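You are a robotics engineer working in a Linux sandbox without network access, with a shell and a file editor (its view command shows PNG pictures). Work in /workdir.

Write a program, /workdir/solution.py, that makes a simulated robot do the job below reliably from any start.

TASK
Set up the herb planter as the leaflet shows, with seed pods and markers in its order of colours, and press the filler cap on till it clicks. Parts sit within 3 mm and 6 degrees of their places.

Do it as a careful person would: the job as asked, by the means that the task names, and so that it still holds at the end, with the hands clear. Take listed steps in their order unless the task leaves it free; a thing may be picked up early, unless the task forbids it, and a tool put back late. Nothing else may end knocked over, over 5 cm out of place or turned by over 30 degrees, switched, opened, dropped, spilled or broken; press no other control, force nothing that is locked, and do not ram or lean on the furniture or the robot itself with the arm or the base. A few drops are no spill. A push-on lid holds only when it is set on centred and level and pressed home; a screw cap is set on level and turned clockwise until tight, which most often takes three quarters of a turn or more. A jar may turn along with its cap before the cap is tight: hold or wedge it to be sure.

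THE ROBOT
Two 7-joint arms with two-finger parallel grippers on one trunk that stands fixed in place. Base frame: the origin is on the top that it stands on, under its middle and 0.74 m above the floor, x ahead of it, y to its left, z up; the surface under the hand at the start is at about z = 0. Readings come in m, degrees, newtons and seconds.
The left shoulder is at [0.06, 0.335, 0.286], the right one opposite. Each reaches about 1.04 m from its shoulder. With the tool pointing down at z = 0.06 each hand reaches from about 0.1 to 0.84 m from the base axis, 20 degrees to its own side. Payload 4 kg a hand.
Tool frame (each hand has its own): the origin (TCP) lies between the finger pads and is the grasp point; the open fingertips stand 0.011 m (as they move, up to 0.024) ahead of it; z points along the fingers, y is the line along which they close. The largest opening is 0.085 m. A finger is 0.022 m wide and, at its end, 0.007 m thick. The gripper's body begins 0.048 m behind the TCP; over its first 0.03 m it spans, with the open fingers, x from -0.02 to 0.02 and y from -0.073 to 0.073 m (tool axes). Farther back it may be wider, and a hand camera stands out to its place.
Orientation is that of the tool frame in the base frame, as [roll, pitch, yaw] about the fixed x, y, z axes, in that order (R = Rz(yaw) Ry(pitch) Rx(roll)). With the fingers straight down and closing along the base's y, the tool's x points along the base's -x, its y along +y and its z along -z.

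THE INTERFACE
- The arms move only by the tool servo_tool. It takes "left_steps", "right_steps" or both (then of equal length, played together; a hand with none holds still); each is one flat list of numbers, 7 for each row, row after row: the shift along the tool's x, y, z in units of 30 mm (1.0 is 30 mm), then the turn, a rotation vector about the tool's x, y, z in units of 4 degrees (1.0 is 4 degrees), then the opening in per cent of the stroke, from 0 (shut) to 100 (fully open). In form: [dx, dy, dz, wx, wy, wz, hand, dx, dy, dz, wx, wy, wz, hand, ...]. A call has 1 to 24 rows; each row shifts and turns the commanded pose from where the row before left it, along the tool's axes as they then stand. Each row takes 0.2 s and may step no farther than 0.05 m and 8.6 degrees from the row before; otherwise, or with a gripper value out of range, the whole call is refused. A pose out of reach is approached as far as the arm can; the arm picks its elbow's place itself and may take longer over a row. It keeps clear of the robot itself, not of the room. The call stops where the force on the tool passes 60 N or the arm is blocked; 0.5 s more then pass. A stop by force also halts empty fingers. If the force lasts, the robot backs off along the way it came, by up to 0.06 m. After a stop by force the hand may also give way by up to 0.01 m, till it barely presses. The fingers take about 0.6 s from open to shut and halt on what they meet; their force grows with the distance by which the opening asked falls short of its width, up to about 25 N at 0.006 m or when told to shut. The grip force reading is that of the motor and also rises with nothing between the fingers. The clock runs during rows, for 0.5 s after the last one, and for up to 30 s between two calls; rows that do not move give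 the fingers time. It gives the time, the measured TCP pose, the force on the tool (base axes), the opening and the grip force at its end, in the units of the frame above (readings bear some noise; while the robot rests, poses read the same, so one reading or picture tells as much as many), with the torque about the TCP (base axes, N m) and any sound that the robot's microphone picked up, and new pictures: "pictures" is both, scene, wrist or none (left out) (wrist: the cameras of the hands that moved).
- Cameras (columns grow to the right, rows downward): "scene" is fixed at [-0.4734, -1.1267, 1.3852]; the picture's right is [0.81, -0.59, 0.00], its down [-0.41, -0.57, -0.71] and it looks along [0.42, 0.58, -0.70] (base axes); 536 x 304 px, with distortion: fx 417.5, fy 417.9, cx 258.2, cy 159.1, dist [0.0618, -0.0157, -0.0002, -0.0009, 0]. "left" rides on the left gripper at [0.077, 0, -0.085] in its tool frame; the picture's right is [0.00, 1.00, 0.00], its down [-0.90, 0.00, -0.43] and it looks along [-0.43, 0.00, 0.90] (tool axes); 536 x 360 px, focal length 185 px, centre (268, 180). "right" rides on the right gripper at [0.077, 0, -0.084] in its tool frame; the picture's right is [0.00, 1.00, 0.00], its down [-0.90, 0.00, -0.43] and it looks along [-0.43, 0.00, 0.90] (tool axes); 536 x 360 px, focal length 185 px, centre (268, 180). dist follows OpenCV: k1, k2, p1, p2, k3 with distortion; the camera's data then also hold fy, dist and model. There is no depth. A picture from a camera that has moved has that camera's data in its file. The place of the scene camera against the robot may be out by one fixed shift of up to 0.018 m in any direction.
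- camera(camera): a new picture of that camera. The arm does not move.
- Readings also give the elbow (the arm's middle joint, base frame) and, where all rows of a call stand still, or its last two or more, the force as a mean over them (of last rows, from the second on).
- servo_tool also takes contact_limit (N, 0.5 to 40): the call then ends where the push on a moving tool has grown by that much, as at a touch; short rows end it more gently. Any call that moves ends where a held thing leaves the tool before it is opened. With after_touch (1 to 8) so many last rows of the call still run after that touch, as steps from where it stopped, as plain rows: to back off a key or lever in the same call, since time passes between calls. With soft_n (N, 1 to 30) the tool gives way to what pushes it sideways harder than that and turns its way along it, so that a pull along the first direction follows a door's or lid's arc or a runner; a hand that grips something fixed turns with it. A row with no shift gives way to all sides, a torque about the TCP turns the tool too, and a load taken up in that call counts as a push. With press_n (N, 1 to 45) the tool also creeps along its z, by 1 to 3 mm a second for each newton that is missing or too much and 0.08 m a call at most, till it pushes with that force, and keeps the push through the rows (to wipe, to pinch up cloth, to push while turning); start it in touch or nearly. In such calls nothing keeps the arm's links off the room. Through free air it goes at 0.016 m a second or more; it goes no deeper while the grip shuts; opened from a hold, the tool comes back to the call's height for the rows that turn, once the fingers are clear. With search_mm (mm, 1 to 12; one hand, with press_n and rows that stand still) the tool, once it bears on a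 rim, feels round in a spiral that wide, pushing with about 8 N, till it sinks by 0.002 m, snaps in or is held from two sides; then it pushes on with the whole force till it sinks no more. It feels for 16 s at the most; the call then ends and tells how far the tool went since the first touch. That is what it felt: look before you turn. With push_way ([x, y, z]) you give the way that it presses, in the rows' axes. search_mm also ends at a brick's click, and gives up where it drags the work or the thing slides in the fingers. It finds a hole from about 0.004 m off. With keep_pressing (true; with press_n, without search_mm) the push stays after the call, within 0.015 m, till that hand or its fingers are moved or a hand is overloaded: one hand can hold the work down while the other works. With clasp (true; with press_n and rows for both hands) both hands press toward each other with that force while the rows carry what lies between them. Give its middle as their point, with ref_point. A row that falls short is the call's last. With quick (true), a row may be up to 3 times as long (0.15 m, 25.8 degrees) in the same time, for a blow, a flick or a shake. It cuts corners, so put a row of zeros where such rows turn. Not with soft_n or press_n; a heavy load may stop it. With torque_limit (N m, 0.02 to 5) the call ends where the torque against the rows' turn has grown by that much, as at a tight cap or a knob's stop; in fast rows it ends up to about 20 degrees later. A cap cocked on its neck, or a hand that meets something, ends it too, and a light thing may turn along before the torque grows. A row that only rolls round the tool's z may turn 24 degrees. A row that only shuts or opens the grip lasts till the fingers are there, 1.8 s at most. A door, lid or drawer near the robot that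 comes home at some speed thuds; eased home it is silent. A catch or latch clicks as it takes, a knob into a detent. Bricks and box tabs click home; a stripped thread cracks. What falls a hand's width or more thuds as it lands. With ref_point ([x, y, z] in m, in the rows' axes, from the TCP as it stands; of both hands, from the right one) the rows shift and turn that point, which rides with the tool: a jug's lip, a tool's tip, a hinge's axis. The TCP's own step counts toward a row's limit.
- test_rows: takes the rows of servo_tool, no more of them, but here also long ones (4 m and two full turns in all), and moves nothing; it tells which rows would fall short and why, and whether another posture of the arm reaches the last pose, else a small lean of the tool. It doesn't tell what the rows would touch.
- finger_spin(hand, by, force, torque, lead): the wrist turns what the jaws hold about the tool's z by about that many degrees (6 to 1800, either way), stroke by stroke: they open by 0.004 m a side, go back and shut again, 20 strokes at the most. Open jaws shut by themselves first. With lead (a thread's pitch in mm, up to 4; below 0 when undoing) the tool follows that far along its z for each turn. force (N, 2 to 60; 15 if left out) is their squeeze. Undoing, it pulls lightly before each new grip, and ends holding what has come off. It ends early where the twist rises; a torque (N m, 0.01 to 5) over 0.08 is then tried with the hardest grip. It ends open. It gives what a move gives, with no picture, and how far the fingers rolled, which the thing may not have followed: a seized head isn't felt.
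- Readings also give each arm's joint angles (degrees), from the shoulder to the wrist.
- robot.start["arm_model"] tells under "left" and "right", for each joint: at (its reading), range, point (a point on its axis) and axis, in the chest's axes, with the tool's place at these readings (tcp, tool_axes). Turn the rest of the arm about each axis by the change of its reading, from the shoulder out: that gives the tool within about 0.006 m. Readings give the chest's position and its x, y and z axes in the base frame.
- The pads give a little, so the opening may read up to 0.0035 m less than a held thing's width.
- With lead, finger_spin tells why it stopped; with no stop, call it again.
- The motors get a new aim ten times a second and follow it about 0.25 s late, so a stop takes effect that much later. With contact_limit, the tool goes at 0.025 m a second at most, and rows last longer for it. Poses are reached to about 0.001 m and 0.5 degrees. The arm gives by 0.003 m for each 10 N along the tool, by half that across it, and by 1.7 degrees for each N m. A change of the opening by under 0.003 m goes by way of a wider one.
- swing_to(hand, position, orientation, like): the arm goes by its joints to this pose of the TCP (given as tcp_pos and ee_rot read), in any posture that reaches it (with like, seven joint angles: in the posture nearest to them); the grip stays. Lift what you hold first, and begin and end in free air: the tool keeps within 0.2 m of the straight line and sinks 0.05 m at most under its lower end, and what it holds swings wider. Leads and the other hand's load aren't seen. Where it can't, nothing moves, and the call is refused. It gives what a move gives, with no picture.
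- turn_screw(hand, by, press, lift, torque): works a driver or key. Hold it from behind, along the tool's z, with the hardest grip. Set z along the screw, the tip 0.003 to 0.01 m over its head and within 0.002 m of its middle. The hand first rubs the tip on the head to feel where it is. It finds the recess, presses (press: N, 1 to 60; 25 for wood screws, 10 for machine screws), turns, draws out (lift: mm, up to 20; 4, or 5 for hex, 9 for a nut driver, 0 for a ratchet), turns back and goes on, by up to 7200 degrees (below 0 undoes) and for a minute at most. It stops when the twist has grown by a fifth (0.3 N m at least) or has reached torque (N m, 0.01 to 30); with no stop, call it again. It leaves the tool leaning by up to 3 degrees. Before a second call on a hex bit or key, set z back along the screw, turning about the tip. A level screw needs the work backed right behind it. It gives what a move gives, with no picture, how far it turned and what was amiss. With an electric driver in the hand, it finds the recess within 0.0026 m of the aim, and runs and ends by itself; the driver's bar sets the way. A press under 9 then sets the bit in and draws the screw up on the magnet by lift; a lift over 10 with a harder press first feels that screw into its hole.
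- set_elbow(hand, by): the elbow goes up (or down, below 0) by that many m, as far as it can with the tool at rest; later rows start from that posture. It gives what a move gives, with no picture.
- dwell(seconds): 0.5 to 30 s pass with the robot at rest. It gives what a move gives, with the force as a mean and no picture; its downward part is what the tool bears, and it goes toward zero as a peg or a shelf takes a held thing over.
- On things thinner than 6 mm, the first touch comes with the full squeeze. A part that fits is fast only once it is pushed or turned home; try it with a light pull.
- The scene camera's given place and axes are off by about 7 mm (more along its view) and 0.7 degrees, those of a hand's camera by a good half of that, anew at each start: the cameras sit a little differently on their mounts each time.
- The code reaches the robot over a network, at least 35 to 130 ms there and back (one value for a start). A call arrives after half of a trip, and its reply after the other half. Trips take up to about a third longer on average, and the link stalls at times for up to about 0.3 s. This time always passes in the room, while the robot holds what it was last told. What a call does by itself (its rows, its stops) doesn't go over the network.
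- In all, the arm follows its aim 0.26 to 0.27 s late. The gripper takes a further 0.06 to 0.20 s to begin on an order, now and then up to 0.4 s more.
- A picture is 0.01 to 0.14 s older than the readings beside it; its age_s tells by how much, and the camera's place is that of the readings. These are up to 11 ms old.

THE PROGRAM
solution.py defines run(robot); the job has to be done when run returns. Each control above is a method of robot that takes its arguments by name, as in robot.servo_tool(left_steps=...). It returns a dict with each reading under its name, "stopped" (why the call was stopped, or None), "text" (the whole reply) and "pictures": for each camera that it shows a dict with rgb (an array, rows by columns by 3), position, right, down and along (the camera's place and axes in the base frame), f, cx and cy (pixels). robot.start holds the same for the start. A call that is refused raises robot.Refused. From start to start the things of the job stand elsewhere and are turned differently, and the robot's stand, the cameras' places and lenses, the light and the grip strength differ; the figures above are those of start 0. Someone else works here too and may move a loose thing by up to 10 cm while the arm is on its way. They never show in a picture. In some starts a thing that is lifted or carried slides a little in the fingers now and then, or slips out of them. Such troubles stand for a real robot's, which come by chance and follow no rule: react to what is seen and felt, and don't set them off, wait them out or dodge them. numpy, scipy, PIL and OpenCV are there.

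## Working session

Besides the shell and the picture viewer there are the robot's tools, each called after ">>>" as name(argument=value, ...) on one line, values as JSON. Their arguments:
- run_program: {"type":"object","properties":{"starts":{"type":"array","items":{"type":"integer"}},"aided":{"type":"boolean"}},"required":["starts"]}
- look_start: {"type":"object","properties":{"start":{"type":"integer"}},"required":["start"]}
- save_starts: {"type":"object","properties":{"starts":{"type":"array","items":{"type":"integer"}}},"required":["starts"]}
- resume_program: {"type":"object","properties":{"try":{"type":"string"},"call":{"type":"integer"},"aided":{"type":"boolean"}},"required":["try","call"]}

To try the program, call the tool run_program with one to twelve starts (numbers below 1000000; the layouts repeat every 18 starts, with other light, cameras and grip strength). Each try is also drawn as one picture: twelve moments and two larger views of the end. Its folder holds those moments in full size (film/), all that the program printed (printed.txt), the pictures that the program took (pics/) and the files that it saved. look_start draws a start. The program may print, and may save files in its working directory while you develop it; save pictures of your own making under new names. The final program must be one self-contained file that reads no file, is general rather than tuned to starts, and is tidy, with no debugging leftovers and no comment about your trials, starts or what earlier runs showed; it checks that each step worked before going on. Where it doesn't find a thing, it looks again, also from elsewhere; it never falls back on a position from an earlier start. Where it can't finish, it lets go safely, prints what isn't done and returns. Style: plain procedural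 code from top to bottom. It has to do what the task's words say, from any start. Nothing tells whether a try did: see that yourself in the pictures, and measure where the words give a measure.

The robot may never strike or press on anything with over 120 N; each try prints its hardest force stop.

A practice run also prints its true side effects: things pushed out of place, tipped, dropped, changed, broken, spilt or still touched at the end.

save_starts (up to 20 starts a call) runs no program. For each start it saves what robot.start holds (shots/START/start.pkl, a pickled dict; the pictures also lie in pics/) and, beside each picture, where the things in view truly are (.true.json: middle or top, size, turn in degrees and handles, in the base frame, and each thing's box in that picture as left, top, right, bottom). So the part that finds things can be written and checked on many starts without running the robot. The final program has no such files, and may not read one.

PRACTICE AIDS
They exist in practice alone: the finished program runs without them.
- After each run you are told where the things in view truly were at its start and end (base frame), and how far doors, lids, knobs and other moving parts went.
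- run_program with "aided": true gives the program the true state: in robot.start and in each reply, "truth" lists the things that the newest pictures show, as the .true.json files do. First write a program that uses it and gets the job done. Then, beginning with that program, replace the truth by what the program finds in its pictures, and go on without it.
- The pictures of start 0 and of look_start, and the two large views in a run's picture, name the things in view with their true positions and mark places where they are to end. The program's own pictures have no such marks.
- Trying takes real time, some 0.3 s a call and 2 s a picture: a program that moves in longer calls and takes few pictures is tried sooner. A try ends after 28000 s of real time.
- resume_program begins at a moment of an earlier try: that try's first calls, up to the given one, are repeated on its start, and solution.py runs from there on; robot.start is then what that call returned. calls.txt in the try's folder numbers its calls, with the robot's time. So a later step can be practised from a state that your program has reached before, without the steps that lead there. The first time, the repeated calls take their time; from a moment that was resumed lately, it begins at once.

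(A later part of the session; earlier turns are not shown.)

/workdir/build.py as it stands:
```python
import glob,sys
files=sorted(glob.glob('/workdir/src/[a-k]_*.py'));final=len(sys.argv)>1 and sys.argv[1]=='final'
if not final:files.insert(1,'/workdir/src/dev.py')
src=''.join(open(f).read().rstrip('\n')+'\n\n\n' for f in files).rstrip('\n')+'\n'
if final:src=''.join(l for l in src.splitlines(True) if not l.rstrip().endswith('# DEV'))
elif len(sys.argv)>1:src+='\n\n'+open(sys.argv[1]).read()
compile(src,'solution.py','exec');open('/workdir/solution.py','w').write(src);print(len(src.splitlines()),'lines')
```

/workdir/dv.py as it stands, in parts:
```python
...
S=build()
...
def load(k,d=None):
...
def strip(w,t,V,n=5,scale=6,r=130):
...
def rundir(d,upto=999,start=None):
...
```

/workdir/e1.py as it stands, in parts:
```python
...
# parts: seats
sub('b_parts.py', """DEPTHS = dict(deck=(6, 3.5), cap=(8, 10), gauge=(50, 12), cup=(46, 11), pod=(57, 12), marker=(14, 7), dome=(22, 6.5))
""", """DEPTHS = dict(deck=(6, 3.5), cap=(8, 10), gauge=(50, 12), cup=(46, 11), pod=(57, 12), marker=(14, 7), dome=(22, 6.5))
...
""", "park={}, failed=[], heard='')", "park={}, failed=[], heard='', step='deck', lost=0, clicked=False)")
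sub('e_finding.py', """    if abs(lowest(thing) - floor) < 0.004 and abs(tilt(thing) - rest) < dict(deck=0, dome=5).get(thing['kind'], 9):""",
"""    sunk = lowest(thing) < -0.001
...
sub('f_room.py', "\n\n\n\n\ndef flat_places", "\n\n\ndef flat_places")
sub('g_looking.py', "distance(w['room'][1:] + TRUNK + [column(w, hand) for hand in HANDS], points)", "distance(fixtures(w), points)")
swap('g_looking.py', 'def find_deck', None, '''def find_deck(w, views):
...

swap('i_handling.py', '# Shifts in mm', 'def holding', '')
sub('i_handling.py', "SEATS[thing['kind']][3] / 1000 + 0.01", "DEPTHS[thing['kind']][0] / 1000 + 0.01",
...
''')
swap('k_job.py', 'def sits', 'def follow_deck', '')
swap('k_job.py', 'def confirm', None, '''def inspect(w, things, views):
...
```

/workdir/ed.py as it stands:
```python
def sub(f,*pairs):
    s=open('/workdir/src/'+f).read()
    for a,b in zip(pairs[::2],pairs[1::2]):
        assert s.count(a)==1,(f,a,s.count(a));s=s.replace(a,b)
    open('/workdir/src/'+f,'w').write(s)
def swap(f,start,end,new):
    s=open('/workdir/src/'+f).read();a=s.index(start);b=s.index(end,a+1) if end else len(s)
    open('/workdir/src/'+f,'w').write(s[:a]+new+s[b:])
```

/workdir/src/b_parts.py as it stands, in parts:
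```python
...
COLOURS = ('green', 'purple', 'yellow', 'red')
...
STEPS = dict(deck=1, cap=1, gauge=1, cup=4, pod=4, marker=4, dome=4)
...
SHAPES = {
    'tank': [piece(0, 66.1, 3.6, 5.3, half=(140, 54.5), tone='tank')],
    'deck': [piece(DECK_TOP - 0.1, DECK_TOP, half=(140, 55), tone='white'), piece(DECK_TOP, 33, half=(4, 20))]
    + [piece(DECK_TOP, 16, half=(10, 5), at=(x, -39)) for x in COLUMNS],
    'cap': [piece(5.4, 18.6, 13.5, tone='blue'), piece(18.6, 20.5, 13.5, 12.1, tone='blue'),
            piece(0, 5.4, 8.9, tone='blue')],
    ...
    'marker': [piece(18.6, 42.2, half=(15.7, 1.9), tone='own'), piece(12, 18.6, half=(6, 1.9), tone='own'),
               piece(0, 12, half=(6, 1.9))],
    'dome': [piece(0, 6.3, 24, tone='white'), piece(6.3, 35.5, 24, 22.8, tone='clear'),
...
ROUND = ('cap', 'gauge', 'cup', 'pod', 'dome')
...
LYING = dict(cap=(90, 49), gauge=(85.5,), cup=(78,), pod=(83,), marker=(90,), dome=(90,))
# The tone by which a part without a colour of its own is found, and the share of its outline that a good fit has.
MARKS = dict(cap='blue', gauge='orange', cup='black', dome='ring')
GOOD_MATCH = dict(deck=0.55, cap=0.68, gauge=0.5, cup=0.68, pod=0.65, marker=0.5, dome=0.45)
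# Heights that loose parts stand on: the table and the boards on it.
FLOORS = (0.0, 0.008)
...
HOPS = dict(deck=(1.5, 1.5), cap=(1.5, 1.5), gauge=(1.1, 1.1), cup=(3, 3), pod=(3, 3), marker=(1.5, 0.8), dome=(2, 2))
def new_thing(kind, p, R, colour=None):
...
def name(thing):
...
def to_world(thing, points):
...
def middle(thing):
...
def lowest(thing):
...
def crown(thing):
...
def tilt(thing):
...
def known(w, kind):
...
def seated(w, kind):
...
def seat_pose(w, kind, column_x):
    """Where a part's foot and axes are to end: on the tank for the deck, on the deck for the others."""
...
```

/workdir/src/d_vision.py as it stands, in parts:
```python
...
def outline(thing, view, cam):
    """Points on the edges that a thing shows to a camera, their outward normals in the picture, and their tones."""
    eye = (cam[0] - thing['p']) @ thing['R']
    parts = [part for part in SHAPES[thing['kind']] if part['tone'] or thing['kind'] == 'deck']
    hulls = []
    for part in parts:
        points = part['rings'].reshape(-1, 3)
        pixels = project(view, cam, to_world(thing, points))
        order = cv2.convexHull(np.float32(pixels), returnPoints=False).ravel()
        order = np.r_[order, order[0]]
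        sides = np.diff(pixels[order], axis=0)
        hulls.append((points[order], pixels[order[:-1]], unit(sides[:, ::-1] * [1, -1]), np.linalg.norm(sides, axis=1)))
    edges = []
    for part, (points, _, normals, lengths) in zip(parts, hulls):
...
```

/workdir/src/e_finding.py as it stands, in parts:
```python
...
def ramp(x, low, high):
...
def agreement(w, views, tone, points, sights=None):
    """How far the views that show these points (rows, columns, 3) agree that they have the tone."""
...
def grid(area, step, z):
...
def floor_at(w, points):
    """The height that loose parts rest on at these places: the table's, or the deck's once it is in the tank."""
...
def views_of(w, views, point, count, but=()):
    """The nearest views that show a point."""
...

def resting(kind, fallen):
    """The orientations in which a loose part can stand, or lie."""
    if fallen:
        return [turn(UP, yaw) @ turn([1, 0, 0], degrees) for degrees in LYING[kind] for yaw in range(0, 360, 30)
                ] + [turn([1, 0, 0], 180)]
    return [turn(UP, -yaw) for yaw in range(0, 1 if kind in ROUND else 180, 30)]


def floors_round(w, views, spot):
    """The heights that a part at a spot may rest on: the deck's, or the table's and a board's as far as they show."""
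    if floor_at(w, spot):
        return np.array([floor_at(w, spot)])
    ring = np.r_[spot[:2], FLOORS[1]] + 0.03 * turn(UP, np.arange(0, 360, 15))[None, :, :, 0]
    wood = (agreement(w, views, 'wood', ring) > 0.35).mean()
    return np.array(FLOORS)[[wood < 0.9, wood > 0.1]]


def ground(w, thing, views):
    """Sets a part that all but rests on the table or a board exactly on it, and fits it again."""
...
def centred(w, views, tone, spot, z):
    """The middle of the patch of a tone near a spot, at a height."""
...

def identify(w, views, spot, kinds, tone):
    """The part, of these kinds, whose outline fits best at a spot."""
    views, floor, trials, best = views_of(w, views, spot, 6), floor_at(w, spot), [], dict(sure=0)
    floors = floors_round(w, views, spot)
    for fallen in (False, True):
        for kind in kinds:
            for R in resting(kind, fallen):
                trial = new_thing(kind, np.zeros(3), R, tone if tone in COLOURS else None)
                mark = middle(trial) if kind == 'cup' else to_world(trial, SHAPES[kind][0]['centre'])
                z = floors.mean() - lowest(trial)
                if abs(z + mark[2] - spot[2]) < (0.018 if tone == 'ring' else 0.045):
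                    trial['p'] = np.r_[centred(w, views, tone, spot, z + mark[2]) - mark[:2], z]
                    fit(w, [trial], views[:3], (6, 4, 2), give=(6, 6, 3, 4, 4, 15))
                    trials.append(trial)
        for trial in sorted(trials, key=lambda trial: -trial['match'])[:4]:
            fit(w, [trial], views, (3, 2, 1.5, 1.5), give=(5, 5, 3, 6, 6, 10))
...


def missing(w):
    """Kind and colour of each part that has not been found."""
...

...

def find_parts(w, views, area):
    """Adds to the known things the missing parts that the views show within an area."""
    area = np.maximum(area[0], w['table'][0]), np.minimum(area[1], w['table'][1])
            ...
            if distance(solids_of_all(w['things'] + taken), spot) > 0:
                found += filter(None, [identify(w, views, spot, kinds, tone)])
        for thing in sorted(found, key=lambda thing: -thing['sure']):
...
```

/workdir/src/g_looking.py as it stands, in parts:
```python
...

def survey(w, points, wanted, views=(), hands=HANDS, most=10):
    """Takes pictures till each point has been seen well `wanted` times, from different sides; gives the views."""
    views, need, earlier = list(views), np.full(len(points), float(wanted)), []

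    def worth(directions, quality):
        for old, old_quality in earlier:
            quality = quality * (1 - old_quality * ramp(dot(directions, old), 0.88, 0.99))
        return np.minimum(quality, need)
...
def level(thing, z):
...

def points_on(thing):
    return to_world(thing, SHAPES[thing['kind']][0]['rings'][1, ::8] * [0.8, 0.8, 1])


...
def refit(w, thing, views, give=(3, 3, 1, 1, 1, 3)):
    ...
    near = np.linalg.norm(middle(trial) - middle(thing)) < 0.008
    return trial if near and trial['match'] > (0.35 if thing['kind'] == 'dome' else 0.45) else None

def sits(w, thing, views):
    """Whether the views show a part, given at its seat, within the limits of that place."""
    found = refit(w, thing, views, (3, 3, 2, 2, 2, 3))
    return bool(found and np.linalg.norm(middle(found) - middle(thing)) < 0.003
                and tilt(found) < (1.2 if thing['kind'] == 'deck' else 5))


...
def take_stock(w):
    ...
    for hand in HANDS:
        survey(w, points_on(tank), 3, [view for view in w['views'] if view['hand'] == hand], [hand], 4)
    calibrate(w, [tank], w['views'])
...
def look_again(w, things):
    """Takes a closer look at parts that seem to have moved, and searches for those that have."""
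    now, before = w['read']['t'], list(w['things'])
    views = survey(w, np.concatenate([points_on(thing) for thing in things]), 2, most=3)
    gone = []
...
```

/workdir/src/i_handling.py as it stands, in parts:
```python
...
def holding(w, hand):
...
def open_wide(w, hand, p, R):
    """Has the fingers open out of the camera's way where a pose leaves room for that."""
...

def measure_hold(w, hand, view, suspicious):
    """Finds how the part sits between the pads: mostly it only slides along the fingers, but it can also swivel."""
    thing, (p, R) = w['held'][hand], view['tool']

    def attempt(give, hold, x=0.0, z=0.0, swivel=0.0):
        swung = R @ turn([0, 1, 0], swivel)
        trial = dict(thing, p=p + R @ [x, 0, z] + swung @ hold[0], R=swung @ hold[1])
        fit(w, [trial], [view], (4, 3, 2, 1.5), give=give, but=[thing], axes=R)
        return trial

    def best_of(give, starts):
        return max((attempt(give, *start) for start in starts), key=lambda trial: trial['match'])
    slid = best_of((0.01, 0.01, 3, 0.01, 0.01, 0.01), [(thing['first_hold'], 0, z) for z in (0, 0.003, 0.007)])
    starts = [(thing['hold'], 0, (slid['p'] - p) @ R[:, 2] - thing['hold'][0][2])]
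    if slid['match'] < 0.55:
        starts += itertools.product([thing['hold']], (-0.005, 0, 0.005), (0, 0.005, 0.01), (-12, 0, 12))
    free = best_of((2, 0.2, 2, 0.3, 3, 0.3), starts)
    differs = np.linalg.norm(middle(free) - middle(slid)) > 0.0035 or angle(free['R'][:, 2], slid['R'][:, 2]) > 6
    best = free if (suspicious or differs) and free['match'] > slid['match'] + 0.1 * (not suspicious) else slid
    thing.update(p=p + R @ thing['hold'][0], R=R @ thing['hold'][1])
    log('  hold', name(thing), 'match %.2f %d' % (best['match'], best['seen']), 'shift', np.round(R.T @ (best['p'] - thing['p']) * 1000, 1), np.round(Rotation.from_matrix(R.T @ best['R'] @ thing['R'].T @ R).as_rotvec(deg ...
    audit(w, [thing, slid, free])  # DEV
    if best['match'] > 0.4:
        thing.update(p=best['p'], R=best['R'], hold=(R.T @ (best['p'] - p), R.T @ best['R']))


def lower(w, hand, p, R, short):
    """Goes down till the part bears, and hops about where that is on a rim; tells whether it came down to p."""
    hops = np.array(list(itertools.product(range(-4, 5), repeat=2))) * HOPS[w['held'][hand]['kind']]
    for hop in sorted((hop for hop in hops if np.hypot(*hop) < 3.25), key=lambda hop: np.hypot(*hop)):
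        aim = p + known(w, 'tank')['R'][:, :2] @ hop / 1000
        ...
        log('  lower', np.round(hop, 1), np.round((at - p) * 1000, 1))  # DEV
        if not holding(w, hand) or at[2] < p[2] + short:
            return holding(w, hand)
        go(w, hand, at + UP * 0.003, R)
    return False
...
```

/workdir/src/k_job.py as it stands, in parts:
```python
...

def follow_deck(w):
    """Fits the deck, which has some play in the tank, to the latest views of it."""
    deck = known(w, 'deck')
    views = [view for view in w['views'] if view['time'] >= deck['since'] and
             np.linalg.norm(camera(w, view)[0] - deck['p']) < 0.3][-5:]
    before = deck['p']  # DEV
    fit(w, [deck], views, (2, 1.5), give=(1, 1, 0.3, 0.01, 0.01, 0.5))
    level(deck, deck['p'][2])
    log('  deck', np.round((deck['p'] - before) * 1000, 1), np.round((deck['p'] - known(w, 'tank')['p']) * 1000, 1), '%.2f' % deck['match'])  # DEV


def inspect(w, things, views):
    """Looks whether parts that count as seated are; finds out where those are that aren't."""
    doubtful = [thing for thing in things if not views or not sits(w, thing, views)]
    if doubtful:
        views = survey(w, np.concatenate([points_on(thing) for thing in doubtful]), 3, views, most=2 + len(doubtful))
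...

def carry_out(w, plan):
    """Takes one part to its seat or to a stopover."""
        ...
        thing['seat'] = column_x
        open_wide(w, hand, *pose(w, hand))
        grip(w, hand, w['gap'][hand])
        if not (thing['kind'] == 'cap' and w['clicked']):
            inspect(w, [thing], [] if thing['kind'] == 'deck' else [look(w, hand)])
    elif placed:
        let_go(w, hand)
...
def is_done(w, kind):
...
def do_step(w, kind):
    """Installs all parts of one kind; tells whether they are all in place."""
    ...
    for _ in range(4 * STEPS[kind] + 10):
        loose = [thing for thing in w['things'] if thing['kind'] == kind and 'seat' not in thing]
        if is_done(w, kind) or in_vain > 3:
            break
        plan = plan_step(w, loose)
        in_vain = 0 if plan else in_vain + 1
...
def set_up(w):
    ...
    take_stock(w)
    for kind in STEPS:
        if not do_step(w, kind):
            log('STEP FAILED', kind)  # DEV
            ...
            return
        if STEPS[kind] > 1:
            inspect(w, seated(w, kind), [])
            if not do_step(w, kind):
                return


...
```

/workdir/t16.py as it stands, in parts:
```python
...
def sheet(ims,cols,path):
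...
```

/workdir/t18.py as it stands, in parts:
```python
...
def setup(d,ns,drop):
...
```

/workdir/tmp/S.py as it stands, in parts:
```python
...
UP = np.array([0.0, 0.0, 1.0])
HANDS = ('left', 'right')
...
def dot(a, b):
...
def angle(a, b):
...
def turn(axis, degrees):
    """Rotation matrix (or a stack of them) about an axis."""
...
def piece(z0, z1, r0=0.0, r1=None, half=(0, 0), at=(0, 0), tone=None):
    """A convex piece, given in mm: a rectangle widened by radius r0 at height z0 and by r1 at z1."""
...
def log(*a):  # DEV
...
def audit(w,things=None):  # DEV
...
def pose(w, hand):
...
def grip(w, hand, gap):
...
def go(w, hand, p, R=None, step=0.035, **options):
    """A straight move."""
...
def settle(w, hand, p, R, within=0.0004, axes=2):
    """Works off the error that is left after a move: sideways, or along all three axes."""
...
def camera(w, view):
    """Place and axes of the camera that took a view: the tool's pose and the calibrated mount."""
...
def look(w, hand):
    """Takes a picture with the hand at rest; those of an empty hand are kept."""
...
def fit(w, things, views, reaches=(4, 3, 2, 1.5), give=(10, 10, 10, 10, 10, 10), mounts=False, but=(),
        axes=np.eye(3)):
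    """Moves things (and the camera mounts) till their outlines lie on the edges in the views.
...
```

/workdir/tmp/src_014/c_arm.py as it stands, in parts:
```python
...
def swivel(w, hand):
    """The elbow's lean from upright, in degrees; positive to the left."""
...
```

```bash
cd /workdir && grep -c "left the" runs/014_start*/printed.txt; grep -h -B30 "left the" runs/014_start*/printed.txt | grep "^PICK\|left the" | cut -c1-150 | sed 's/ err.* w / w /'; cat > e2.py <<'EOF'
from ed import *
sub('b_parts.py', """# The tone by which a part without a colour of its own is found, and the share of its outline that a good fit has.
MARKS = dict(cap='blue', gauge='orange', cup='black', dome='ring')
GOOD_MATCH = dict(deck=0.55, cap=0.68, gauge=0.5, cup=0.68, pod=0.65, marker=0.5, dome=0.45)
""", """# The tone by which a part without a colour of its own is found.
MARKS = dict(cap='blue', gauge='orange', cup='black', dome='ring')
# The share of a part's outline that has to show for it to count as still there, as seated, and as surely known.
WEAK_MATCH = dict(deck=0.45, cap=0.45, gauge=0.4, cup=0.45, pod=0.45, marker=0.33, dome=0.33)
SEAT_MATCH = dict(deck=0.55, cap=0.55, gauge=0.45, cup=0.6, pod=0.5, marker=0.53, dome=0.38)
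GOOD_MATCH = dict(deck=0.55, cap=0.68, gauge=0.5, cup=0.68, pod=0.62, marker=0.6, dome=0.45)
""")
sub('g_looking.py', "trial['match'] > (0.35 if thing['kind'] == 'dome' else 0.45) else None", "trial['match'] > WEAK_MATCH[thing['kind']] else None",
"""    return bool(found and np.linalg.norm(middle(found) - middle(thing)) < 0.003
                and tilt(found) < (1.2 if thing['kind'] == 'deck' else 5))
""", """    if not found or found['match'] < SEAT_MATCH[thing['kind']]:
        return False
    off = middle(found) - middle(thing)
    return max(np.hypot(*off[:2]), abs(off[2])) < 0.0025 and tilt(found) < (1.2 if thing['kind'] == 'deck' else 5)
""",
'''def survey(w, points, wanted, views=(), hands=HANDS, most=10):
    """Takes pictures till each point has been seen well `wanted` times, from different sides; gives the views."""
''', '''def survey(w, points, wanted, views=(), hands=HANDS, most=10, faces=np.zeros(3)):
    """Takes pictures till each point has been seen well `wanted` times, from different sides; gives the views.

    `faces` holds the normal at each point on a thin part, which shows little when it is seen edge-on.
    """
''', """        for old, old_quality in earlier:
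            quality =""", """        quality = quality * np.where(faces.any(-1), ramp(abs(dot(directions, faces)), 0.1, 0.4), 1)
        for old, old_quality in earlier:
            quality =""",
"""def points_on(thing):
    return to_world(thing, SHAPES[thing['kind']][0]['rings'][1, ::8] * [0.8, 0.8, 1])
""", '''def look_over(w, things, wanted, views=(), **limits):
    """A survey of the tops of these things."""
    points = [to_world(thing, SHAPES[thing['kind']][0]['rings'][1, ::8] * [0.8, 0.8, 1]) for thing in things]
    faces = [thing['R'][:, 1] * (thing['kind'] == 'marker') for thing in things]
    return survey(w, np.concatenate(points), wanted, views, faces=np.repeat(faces, 4, 0), **limits)
''', """        survey(w, points_on(tank), 3, [view for view in w['views'] if view['hand'] == hand], [hand], 4)""",
"""        look_over(w, [tank], 3, [view for view in w['views'] if view['hand'] == hand], hands=[hand], most=4)""",
"survey(w, np.concatenate([points_on(thing) for thing in things]), 2, most=3)", "look_over(w, things, 2, most=3)")
swap('i_handling.py', 'def measure_hold', 'def lower', '''def measure_hold(w, hand, view, suspicious):
    """Finds how the part sits between the pads: mostly it only slides along the fingers, but it can also swivel."""
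    thing, (p, R) = w['held'][hand], view['tool']

    def attempt(give, x, z, swivel):
        swung, hold = R @ turn([0, 1, 0], swivel), thing['first_hold']
        trial = dict(thing, p=p + R @ [x, 0, z] + swung @ hold[0], R=swung @ hold[1])
        fit(w, [trial], [view], (4, 3, 2, 1.5), give=give, but=[thing], axes=R)
        return trial

    def best_of(give, *starts):
        return max((attempt(give, *start) for start in itertools.product(*starts)), key=lambda trial: trial['match'])
    best = best_of((0.01, 0.01, 3, 0.01, 0.01, 0.01), [0], (0, 0.003, 0.007), [0])
    slid = free = best  # DEV
    if suspicious or best['match'] < 0.5:
        free = best_of((2, 0.2, 2, 0.3, 3, 0.3), (-0.005, 0, 0.005), (0, 0.005, 0.01), (-12, 0, 12))
        if free['seen'] > 50 and free['match'] > best['match'] + 0.2 * (not suspicious):
            best = free
    thing.update(p=p + R @ thing['hold'][0], R=R @ thing['hold'][1])
    log('  hold', name(thing), 'match %.2f %d' % (best['match'], best['seen']), 'shift', np.round(R.T @ (best['p'] - thing['p']) * 1000, 1), np.round(Rotation.from_matrix(R.T @ best['R'] @ thing['R'].T @ R).as_rotvec(degrees=True), 1), 'slid %.2f free %.2f' % (slid['match'], free['match']), np.round(R.T @ (free['p'] - thing['p']) * 1000, 1), round(angle(free['R'][:, 2], slid['R'][:, 2]), 1))  # DEV
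    audit(w, [thing, slid, free])  # DEV
    if best['match'] > 0.4:
        thing.update(p=best['p'], R=best['R'], hold=(R.T @ (best['p'] - p), R.T @ best['R']))


''')
sub('i_handling.py', """    hops = np.array(list(itertools.product(range(-4, 5), repeat=2))) * HOPS[w['held'][hand]['kind']]
""", """    kind = w['held'][hand]['kind']
    hops = np.array(list(itertools.product(range(-4, 5), repeat=2))) * HOPS[kind]
""", """        if not holding(w, hand) or at[2] < p[2] + short:
            return holding(w, hand)
""", """        if not holding(w, hand):
            return False
        if at[2] < p[2] + short:
            if kind in ('deck', 'cup', 'pod', 'dome'):
                centre = p if kind == 'cup' else aim
                go(w, hand, np.r_[centre[:2], at[2] + 0.0007], R)
                settle(w, hand, centre, R)
            return holding(w, hand)
""")
swap('k_job.py', 'def inspect', 'def carry_out', '''def inspect(w, things, views=()):
    """Looks whether parts that count as seated are, unless these views show it; finds those that aren't."""
    doubtful = [thing for thing in things if not views or not sits(w, thing, views)]
    if doubtful:
        views = look_over(w, doubtful, 3, views, most=4)
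    if seated(w, 'deck') and things[0]['kind'] != 'deck':
        follow_deck(w)
    amiss = [thing for thing in doubtful if not sits(w, thing, views_of(w, views, crown(thing), 4, [thing]))]
    audit(w, things)  # DEV
    for thing in amiss:
        log('NOT SEATED', name(thing))  # DEV
        del thing['seat']
    if amiss:
        look_again(w, amiss)
    elif things[0]['kind'] == 'deck':
        follow_deck(w)


''')
sub('k_job.py', """        open_wide(w, hand, *pose(w, hand))
        grip(w, hand, w['gap'][hand])
        if not (thing['kind'] == 'cap' and w['clicked']):
            inspect(w, [thing], [] if thing['kind'] == 'deck' else [look(w, hand)])
""", """        if not is_done(w, thing['kind']):
            open_wide(w, hand, *pose(w, hand))
            grip(w, hand, w['gap'][hand])
            inspect(w, [thing], [look(w, hand)])
""", """        loose = [thing for thing in w['things'] if thing['kind'] == kind and 'seat' not in thing]
        if is_done(w, kind) or in_vain > 3:
            break
""", """        if is_done(w, kind) and kind != 'cap':
            inspect(w, seated(w, kind))
        if is_done(w, kind) or in_vain > 3:
            break
        loose = [thing for thing in w['things'] if thing['kind'] == kind and 'seat' not in thing]
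""", "    for kind in STEPS:\n        if not do_step", "    for kind in (*STEPS, 'marker'):\n        if not do_step",
"""        if STEPS[kind] > 1:
            inspect(w, seated(w, kind), [])
            if not do_step(w, kind):
                return
""", "")
swap('k_job.py', 'def follow_deck', 'def inspect', '''def follow_deck(w):
    """Fits the deck, which has some play in the tank, to the latest views of it; the seats move along."""
    deck = known(w, 'deck')
    views = [view for view in w['views'] if view['time'] >= deck['since'] and
             np.linalg.norm(camera(w, view)[0] - deck['p']) < 0.3][-5:]
    before = deck['p']  # DEV
    fit(w, [deck], views, (2, 1.5), give=(1, 1, 0.3, 0.01, 0.01, 0.5))
    level(deck, deck['p'][2])
    for thing in w['things']:
        if 'seat' in thing and thing is not deck:
            thing['p'], thing['R'] = seat_pose(w, thing['kind'], thing['seat'])
    log('  deck', np.round((deck['p'] - before) * 1000, 1), np.round((deck['p'] - known(w, 'tank')['p']) * 1000, 1), '%.2f' % deck['match'])  # DEV


''')
swap('e_finding.py', 'def resting', 'def floors_round', '''def attitudes(kind, way):
    """The orientations in which a loose part can stand, lie, or lean on something."""
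    if way == 'standing':
        return [turn(UP, -yaw) for yaw in range(0, 1 if kind in ROUND else 180, 30)]
    if way == 'lying':
        tilts = [turn([1, 0, 0], degrees) for degrees in LYING[kind]]
    else:
        tilts = [turn(axis, degrees) for degrees in (25, 55, 90, 125, 155) for axis in np.eye(3)[:1 if kind in ROUND else 2]]
    return [turn(UP, yaw) @ R for R in tilts for yaw in range(0, 360, 30)] + [turn([1, 0, 0], 180)]


''')
swap('e_finding.py', 'def identify', 'def missing', '''def height_at(w, views, tone, spot):
    """The height near a spot at which the views agree best on a tone."""
    heights = spot[2] + np.arange(-0.024, 0.025, 0.004)
    overlap = [(agreement(w, views, tone, grid((spot[:2] - 0.04, spot[:2] + 0.04), 0.002, z)) ** 4).sum() for z in heights]
    return heights[np.argmax(overlap)]


def identify(w, views, spot, kinds, tone):
    """The part, of these kinds, whose outline fits best at a spot."""
    views, floor, best = views_of(w, views, spot, 6), floor_at(w, spot), dict(sure=0)
    floors = floors_round(w, views, spot)
    for way in ('standing', 'lying', 'leaning'):
        trials, height = [], height_at(w, views, tone, spot) if way == 'leaning' and tone != 'ring' else spot[2]
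        for kind in kinds:
            for R in attitudes(kind, way):
                trial = new_thing(kind, np.zeros(3), R, tone if tone in COLOURS else None)
                mark = middle(trial) if kind == 'cup' else to_world(trial, SHAPES[kind][0]['centre'])
                z = floors.mean() - lowest(trial)
                z = max(height - mark[2], z - floor) if way == 'leaning' else z
                if abs(z + mark[2] - spot[2]) < (0.018 if tone == 'ring' else 0.045):
                    trial['p'] = np.r_[centred(w, views, tone, spot, z + mark[2]) - mark[:2], z]
                    fit(w, [trial], views[:3], (6, 4, 2), give=(6, 6, 6, 10, 10, 15) if way == 'leaning' else (6, 6, 3, 4, 4, 15))
                    trials.append(trial)
        for trial in sorted(trials, key=lambda trial: -trial['match'])[:4]:
            fit(w, [trial], views, (3, 2, 1.5, 1.5), give=(5, 5, 3, 6, 6, 10))
            sunk = 0.75 * floor * (trial['kind'] in ('cup', 'pod', 'gauge'))
            possible = -0.006 - sunk < lowest(trial) - floor < 0.016 + floor / 3
            trial['sure'] = possible * (trial['match'] - 0.12 * ramp(abs(lowest(trial) - floors).min(), 0.0015, 0.0045))
        best = max(trials + [best], key=lambda trial: trial.get('sure', 0))
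        if best['sure'] > (dict(ring=0.5, blue=1).get(tone, 0.75) if way == 'standing' else dict(ring=0.45).get(tone, 0.62)):
            break
    log('   spot', spot, floors, 'kind' in best and (name(best), round(float(best['sure']), 2), best['seen'], round(tilt(best))), way)  # DEV
    if best['sure'] < (0.42 if tone == 'ring' else 0.48):
        return None
    best['since'] = min(view['time'] for view in views)
    ground(w, best, views)
    return best


''')
sub('k_job.py', "    if seated(w, 'deck') and things[0]['kind'] != 'deck':", "    if things[0]['kind'] != 'deck':")
EOF
python e2.py && python build.py && export OMP_NUM_THREADS=1 && cat > t22.py <<'EOF'
from t18 import *
for d,ns,spot in [('016_start30',range(131,137),[.3277,-.1458,.0848]),('016_start30',range(158,168),[.33,-.123,.095]),('014_start0',range(110,115),[.277,-.131,.09])]:
    spot=np.array(spot);w,V=setup(d,list(ns),spot);V=[v for v in V if v['gap']>0.07];print(d,ns,S.missing(w));n=len(w['things']);t0=time.time()
    S.find_parts(w,V,(spot[:2]-0.15,spot[:2]+0.15))
    print('->',[(S.name(t),np.round(S.middle(t),4).tolist(),round(S.tilt(t)),round(float(t['match']),2)) for t in w['things'][n:]],round(time.time()-t0));print('   truth',[(t['name'],t['centre'],t['tilt']) for t in V[-1]['truth'] or [] if np.linalg.norm(t['centre']-spot)<0.04])
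EOF
python t22.py 2>&1 | cut -c1-250
```

```text
runs/014_start0/printed.txt:2
runs/014_start1/printed.txt:1
runs/014_start10/printed.txt:0
runs/014_start12/printed.txt:0
runs/014_start13/printed.txt:0
runs/014_start14/printed.txt:0
runs/014_start15/printed.txt:0
runs/014_start16/printed.txt:0
runs/014_start17/printed.txt:6
runs/014_start3/printed.txt:0
runs/014_start8/printed.txt:0
runs/014_start9/printed.txt:0
PICK cup left lean 20 total 2.3 [ 0.0463 -0.2135 -0.    ] tilt 0 goal 42 t 588.3
   . l 624.8 n 11 p [ 0.046 -0.209  0.207] w 0.0002  stopped in row 11 (left han
PICK red marker left lean 0 total 3.0 [0.3389 0.3216 0.008 ] tilt 0 goal 108 t 959.3
   . l 978.8 n 7 p [0.39  0.141 0.182] w 0.0  stopped in row 7 (left hand): the he
PICK dome right lean 0 total 3.1 [ 0.3289 -0.62    0.0046] tilt 12 goal -108 t 823.5
   . r 850.2 n 16 p [ 0.368 -0.59   0.175] w 0.0  stopped in row 3 (right ha
PICK purple pod right lean 40 total 2.1 [ 0.0427 -0.4147 -0.    ] tilt 0 goal -42 t 736.2
   . r 766.8 n 17 p [ 0.192 -0.502  0.212] w 0.0001  stopped in row 17 (right hand
PICK purple pod right lean 20 total 2.6 [ 0.1527 -0.5014 -0.    ] tilt 0 goal -42 t 786.2
   . r 806.2 n 16 p [ 0.334 -0.412  0.213] w 0.0002  stopped in 
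PICK red marker left lean 0 total 3.0 [0.352  0.3211 0.008 ] tilt 0 goal 108 t 1097.5
   . l 1113.3 n 8 p [0.353 0.323 0.158] w 0.0  stopped in row 8 (left hand): 
PICK red marker left lean 0 total 3.0 [0.3518 0.3208 0.008 ] tilt 0 goal 108 t 1135.8
   . l 1161.9 n 8 p [0.353 0.32  0.121] w 0.0  stopped in row 7 (left hand): t
PICK dome right lean 0 total 3.0 [ 0.4568 -0.5265  0.    ] tilt 0 goal -108 t 1499.5
   . r 1532.1 n 16 p [ 0.47  -0.091  0.17 ] w 0.0003  stopped in row 14 (
PICK dome right lean 20 total 2.9 [ 0.2585 -0.5543  0.    ] tilt 0 goal -42 t 1634.2
   . r 1658.6 n 16 p [ 0.433 -0.299  0.176] w 0.0  stopped in row 10 (right ha
1896 lines
016_start30 range(131, 137) [('marker', 'purple')]
spots purple [0.78 0.65]
   spot [ 0.3652 -0.1308  0.1028] [0.0648] ('purple marker', 0.46, 31, 90) leaning
   spot [ 0.3277 -0.1458  0.0848] [0.0648] ('purple marker', 0.54, 177, 95) leaning
-> [('purple marker', [0.3277, -0.1385, 0.0845], 95, 0.57)] 16
   truth [('chive marker', [0.328, -0.153, 0.083], 97)]
016_start30 range(158, 168) [('marker', 'purple')]
spots purple [0.73]
   spot [ 0.33   -0.1255  0.1028] [0.0648] ('purple marker', 0.38, 190, 27) leaning
-> [] 9
   truth [('chive marker', [0.33, -0.123, 0.095], 90)]
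014_start0 range(110, 115) [('marker', 'red')]
spots red [0.9  0.89 0.46]
   spot [ 0.3345 -0.1285  0.1028] [0.0648] ('red marker', 0.5, 33, 91) leaning
   spot [ 0.267  -0.126   0.0848] [0.0648] ('red marker', 0.33, 249, 2) leaning
   spot [ 0.2345 -0.146   0.038 ] [0.] ('red marker', 0.22, 121, 89) leaning
-> [] 27
   truth []
```

```bash
cd /workdir && export OMP_NUM_THREADS=1 && cat > t25.py <<'EOF'
from t18 import *
ims=[]
for d,ns,c in [('016_start30',range(131,137),[.328,-.153,.083]),('016_start30',range(158,168),[.33,-.123,.095]),('014_start0',range(110,115),[.277,-.131,.087])]:
    c=np.array(c);w,V=setup(d,list(ns),c);V=[v for v in V if v['gap']>0.07];views=S.views_of(w,V,c,6);out=[]
    for R in S.attitudes('marker','leaning'):
        t=S.new_thing('marker',np.zeros(3),R,'purple' if '30' in d else 'red');t['p']=c-S.middle(t)
        S.fit(w,[t],views[:3],(6,4,2),give=(6,6,6,10,10,15));S.fit(w,[t],views,(3,2,1.5,1.5),give=(5,5,3,6,6,10));out.append(t)
    out.sort(key=lambda t:-t['match']);print(len(views),[(round(float(t['match']),2),t['seen'],np.round(t['R'][:,2],2).tolist(),np.round(S.middle(t),3).tolist()) for t in out[:4]])
    ims+=strip(w,out[0],views,5,4,108)
from t16 import sheet
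sheet(ims,5,'tmp/a.png')
EOF
python t25.py
```

```text
5 [(0.74, 202, [0.0, -0.99, -0.13], [0.328, -0.153, 0.084]), (0.73, 201, [-0.01, -0.99, -0.11], [0.328, -0.153, 0.084]), (0.68, 203, [0.01, -0.23, 0.97], [0.328, -0.156, 0.079]), (0.64, 203, [0.0, -0.97, -0.25], [0.328, -0.153, 0.085])]
6 [(0.7, 192, [-0.02, -1.0, 0.0], [0.329, -0.123, 0.095]), (0.7, 192, [-0.02, -1.0, 0.01], [0.329, -0.123, 0.095]), (0.61, 196, [-0.05, -1.0, 0.01], [0.329, -0.124, 0.095]), (0.46, 192, [0.03, -0.97, 0.24], [0.329, -0.122, 0.094])]
5 [(0.48, 173, [-0.49, -0.0, -0.87], [0.276, -0.132, 0.081]), (0.4, 193, [-0.06, -1.0, 0.05], [0.276, -0.127, 0.086]), (0.39, 285, [-0.27, 0.09, 0.96], [0.277, -0.132, 0.088]), (0.37, 249, [0.03, -0.32, 0.95], [0.276, -0.131, 0.086])]
```

View /workdir/tmp/a.png

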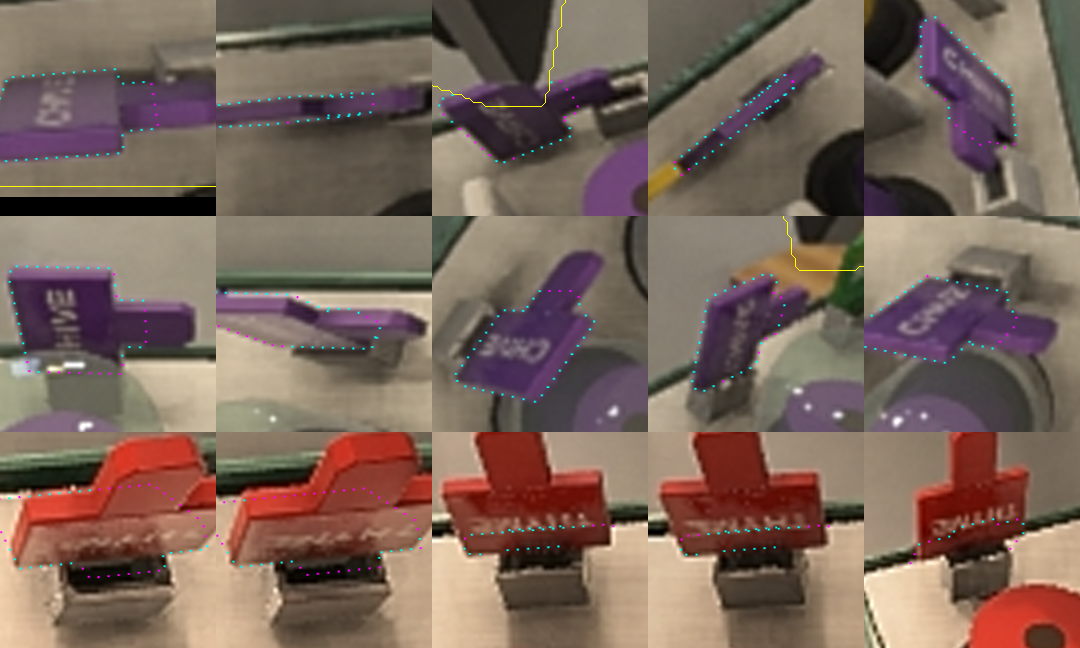

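```bash
cd /workdir && export OMP_NUM_THREADS=1 && cat > e3.py <<'EOF'
from ed import *
sub('b_parts.py', "               piece(0, 12, half=(6, 1.9))],", "               piece(0, 12, half=(6, 1.9), tone='own')],")
sub('d_vision.py', """    parts = [part for part in SHAPES[thing['kind']] if part['tone'] or thing['kind'] == 'deck']
    hulls = []
""", """    in_socket = thing['kind'] == 'marker' and tilt(thing) < 15 and thing['p'][2] < 0.09
    parts, hulls = SHAPES[thing['kind']][:-1 if in_socket else None], []
""")
swap('e_finding.py', 'def height_at', 'def identify', '''def mark_of(thing):
    """The middle of the patch by which a part is found."""
    parts = SHAPES[thing['kind']]
    if thing['kind'] == 'marker' and tilt(thing) > 15:
        return to_world(thing, parts[0]['centre'] - 0.005 * UP)
    return middle(thing) if thing['kind'] == 'cup' else to_world(thing, parts[0]['centre'])


def height_at(w, views, tone, spot):
    """The height near a spot at which the views agree on a tone."""
    heights = spot[2] + np.arange(-0.024, 0.025, 0.004)
    layers = np.array([grid((spot[:2] - 0.02, spot[:2] + 0.02), 0.002, z) for z in heights])
    overlap = np.array([(agreement(w, views, tone, layer) ** 4).sum() for layer in layers]) ** 2 + 1e-9
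    return heights @ overlap / overlap.sum()


def shaken(w, thing, views):
    """The best fit that is reached from a few places round a part's."""
    trials = [dict(thing, p=thing['p'] + thing['R'] @ shift) for shift in np.vstack([np.eye(3), -np.eye(3)]) * 0.007]
    for trial in trials:
        fit(w, [trial], views, (6, 4, 2), give=(6, 6, 6, 10, 10, 15))
    return max(trials + [thing], key=lambda trial: trial['match'])


''')
sub('e_finding.py', """                mark = middle(trial) if kind == 'cup' else to_world(trial, SHAPES[kind][0]['centre'])
                z = floors.mean() - lowest(trial)
""", """                mark, z = mark_of(trial), floors.mean() - lowest(trial)
""", """        for trial in sorted(trials, key=lambda trial: -trial['match'])[:4]:
""", """        trials.sort(key=lambda trial: -trial['match'])
        if way == 'leaning':
            trials = sorted((shaken(w, trial, views[:3]) for trial in trials[:10]), key=lambda trial: -trial['match'])
        for trial in trials[:4]:
""", "possible = -0.006 - sunk < lowest(trial) - floor < 0.016 + floor / 3", "possible = -0.006 - sunk < lowest(trial) - floor < 0.016 + floor / 3 and trial['seen'] > 45")
EOF
python e3.py && python build.py && python t22.py 2>&1 | cut -c1-250; cat > t26.py <<'EOF'
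# held-marker fits on recorded views
from dv import *
for d in sys.argv[1:]:
    w=rundir(d)
    for v in w['all']:
        st=pickle.load(open(v['file'],'rb'))['state']
        if v['held'] and list(st['held'].values())[0]['kind']=='marker':
            w.update(held=st['held'],things=st['things'],truth=v['truth']);S.measure_hold(w,v['hand'],v,True)
EOF
python t26.py 016_start30 016_start18 016_start27 | sed 's/  */ /g; s/[a-z]* marker//g' | paste - - | cut -c1-220
```

```text
1915 lines
016_start30 range(131, 137) [('marker', 'purple')]
spots purple [0.78 0.65]
   spot [ 0.3652 -0.1308  0.1028] [0.0648] ('purple marker', 0.14, 47, 0) leaning
   spot [ 0.3277 -0.1458  0.0848] [0.0648] ('purple marker', 0.82, 253, 97) leaning
-> [('purple marker', [0.3277, -0.1533, 0.0837], 97, 0.82)] 26
   truth [('chive marker', [0.328, -0.153, 0.083], 97)]
016_start30 range(158, 168) [('marker', 'purple')]
spots purple [0.73]
   spot [ 0.33   -0.1255  0.1028] [0.0648] ('purple marker', 0.62, 234, 90) leaning
-> [('purple marker', [0.3293, -0.1235, 0.0951], 90, 0.74)] 14
   truth [('chive marker', [0.33, -0.123, 0.095], 90)]
014_start0 range(110, 115) [('marker', 'red')]
spots red [0.9  0.89 0.46]
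   spot [ 0.3345 -0.1285  0.1028] [0.0648] ('red marker', 0.4, 48, 128) leaning
   spot [ 0.267  -0.126   0.0848] [0.0648] ('red marker', 0.48, 225, 26) leaning
   spot [ 0.2345 -0.146   0.038 ] [0.] ('red marker', 0.2, 106, 11) leaning
-> [('red marker', [0.2674, -0.1289, 0.083], 26, 0.52)] 39
   truth []
 hold  match 0.75 24 shift [-0. 0. -1.] [-0. -0. 0.] slid 0.75 free 0.79 [-0.7 0. -0. ] 0.0	 AUDIT  [-0.5 -0.1 -0.8] tilt 0/0;  [-0.5 -0.1 0.2] tilt 0/0;  [-0.5 -0.8 -0.8] tilt 0/0 
 hold  match 0.66 27 shift [-0. -0. -0.7] [ 0. -0. -0.] slid 0.66 free 0.71 [-5.6 -0. 9.8] 0.1	 AUDIT  [-0.3 0.1 0.6] tilt 0/0;  [-0.3 0.1 1.3] tilt 0/0;  [-0.3 -5.4 -9.2] tilt 0/0 
 hold  match 0.79 26 shift [-0. 0. -1.] [-0. 0. 0.] slid 0.79 free 0.81 [-0.5 0.1 -0.2] 0.4	 AUDIT  [-0.2 0.1 0.1] tilt 0/0;  [-0.2 0.1 1.1] tilt 0/0;  [-0.3 0.7 0.3] tilt 0/0 
 hold  match 0.80 47 shift [-0. 0. 0.1] [-0. -0. -0.] slid 0.80 free 0.87 [-0.9 0.1 1. ] 0.6	 AUDIT  [-0.8 0.5 -0.7] tilt 0/0;  [-0.8 0.5 -0.8] tilt 0/0;  [-1.5 0.5 -1.7] tilt 1/0 
 hold  match 0.69 48 shift [-0. 0. 7.6] [-0. 0. 0.] slid 0.69 free 0.76 [ 1.2 0. 10.6] 0.8	 AUDIT  [-0.1 -5.8 -5.3] tilt 0/92;  [ -0.1 -7.1 -12.7] tilt 0/92;  [ -0.1 -6.8 -15.9] tilt 1/92 
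 hold  match 0.62 19 shift [-0. -0. -1.3] [ 0. -0. 0.] slid 0.62 free 0.68 [-5.5 -0.1 9.6] 0.1	 AUDIT  [-0.1 0.4 0.7] tilt 0/0;  [-0.1 0.4 2. ] tilt 0/0;  [-0.2 -5.1 -8.9] tilt 0/0 
 hold  match 0.59 15 shift [-0. 0. 1.2] [-0. 0. -0.] slid 0.59 free 0.61 [-0. 0. 0.7] 0.4	 AUDIT  [-0.1 -0.5 1.2] tilt 0/0;  [-0.1 -0.3 0.1] tilt 0/0;  [-0.1 -0.3 0.5] tilt 1/0 
 hold  match 0.74 18 shift [-0. -0. -1.] [0. 0. 0.] slid 0.74 free 0.73 [-0.3 -0.1 -0.2] 0.4	 AUDIT  [ 0. -0.3 -0.7] tilt 0/0;  [ 0. -0.3 0.3] tilt 0/0;  [ 0.1 0.1 -0.5] tilt 0/0 
 hold  match 0.75 62 shift [-1.3 -0.3 2.4] [ 0.1 0.6 -0.1] slid 0.64 free 0.75 [-1.3 -0.3 2.4] 0.7	 AUDIT  [-0. -0.5 0.1] tilt 0/2;  [-0.1 -0.5 -0. ] tilt 0/2;  [-2.8 -0.3 -0.9] tilt 1/2 
 hold  match 0.74 27 shift [ 0. -0. 0.6] [ 0. 0. -0.] slid 0.74 free 0.79 [ 0.4 -0.2 0.1] 0.4	 hold  match 0.68 29 shift [ 0. -0. 1.1] [ 0. 0. -0.] slid 0.68 free 0.73 [ 0.5 -0.1 0.3] 0.2
 AUDIT  [ 0.4 -1. -0.1] tilt 0/0;  [ 0.4 -1. -1.2] tilt 0/0;  [ 0.3 -0.5 -0.4] tilt 0/0 	 hold  match 0.71 27 shift [-0. -0. 0.7] [ 0. -0. -0.] slid 0.71 free 0.78 [-1.7 -0. 4.1] 0.1
 AUDIT  [-0.6 0.1 1.8] tilt 0/0;  [-0.6 0.1 1.1] tilt 0/0;  [-0.6 -1.6 -2.3] tilt 0/0 	 hold  match 0.64 21 shift [-0. 0. 0.7] [ 0. 0. -0.] slid 0.64 free 0.71 [-4.6 -0. 5.4] 0.9
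 AUDIT  [-0.4 -0.3 0.1] tilt 0/1;  [-0.4 -0.3 -0.6] tilt 0/1;  [ 3.9 -0.3 -5.3] tilt 1/1 	
```

```bash
cd /workdir && export OMP_NUM_THREADS=1 && cat > e4.py <<'EOF'
from ed import *
sub('e_finding.py', """    return [turn(UP, yaw) @ R for R in tilts for yaw in range(0, 360, 30)] + [turn([1, 0, 0], 180)]
""", """    inverted = [R @ turn([1, 0, 0], 180) for R in attitudes(kind, 'standing')]
    return [turn(UP, yaw) @ R for R in tilts for yaw in range(0, 360, 30)] + inverted
""", "def identify(w, views, spot, kinds, tone):", "def identify(w, views, spot, kinds, tone, ways):",
"    for way in ('standing', 'lying', 'leaning'):", "    for way in ways:",
"def find_parts(w, views, area):", "def find_parts(w, views, area, ways=('standing', 'lying')):",
"identify(w, views, spot, kinds, tone)])", "identify(w, views, spot, kinds, tone, ways)])")
sub('g_looking.py', "            find_parts(w, views, area)\n", "            find_parts(w, views, area, ('standing', 'lying', 'leaning'))\n")
EOF
python e4.py && python build.py && python t22.py 2>&1 | cut -c1-250 | tail -3
```

```text
1916 lines
   spot [ 0.2345 -0.146   0.038 ] [0.] ('red marker', 0.2, 106, 11) lying
-> [] 7
   truth []
```

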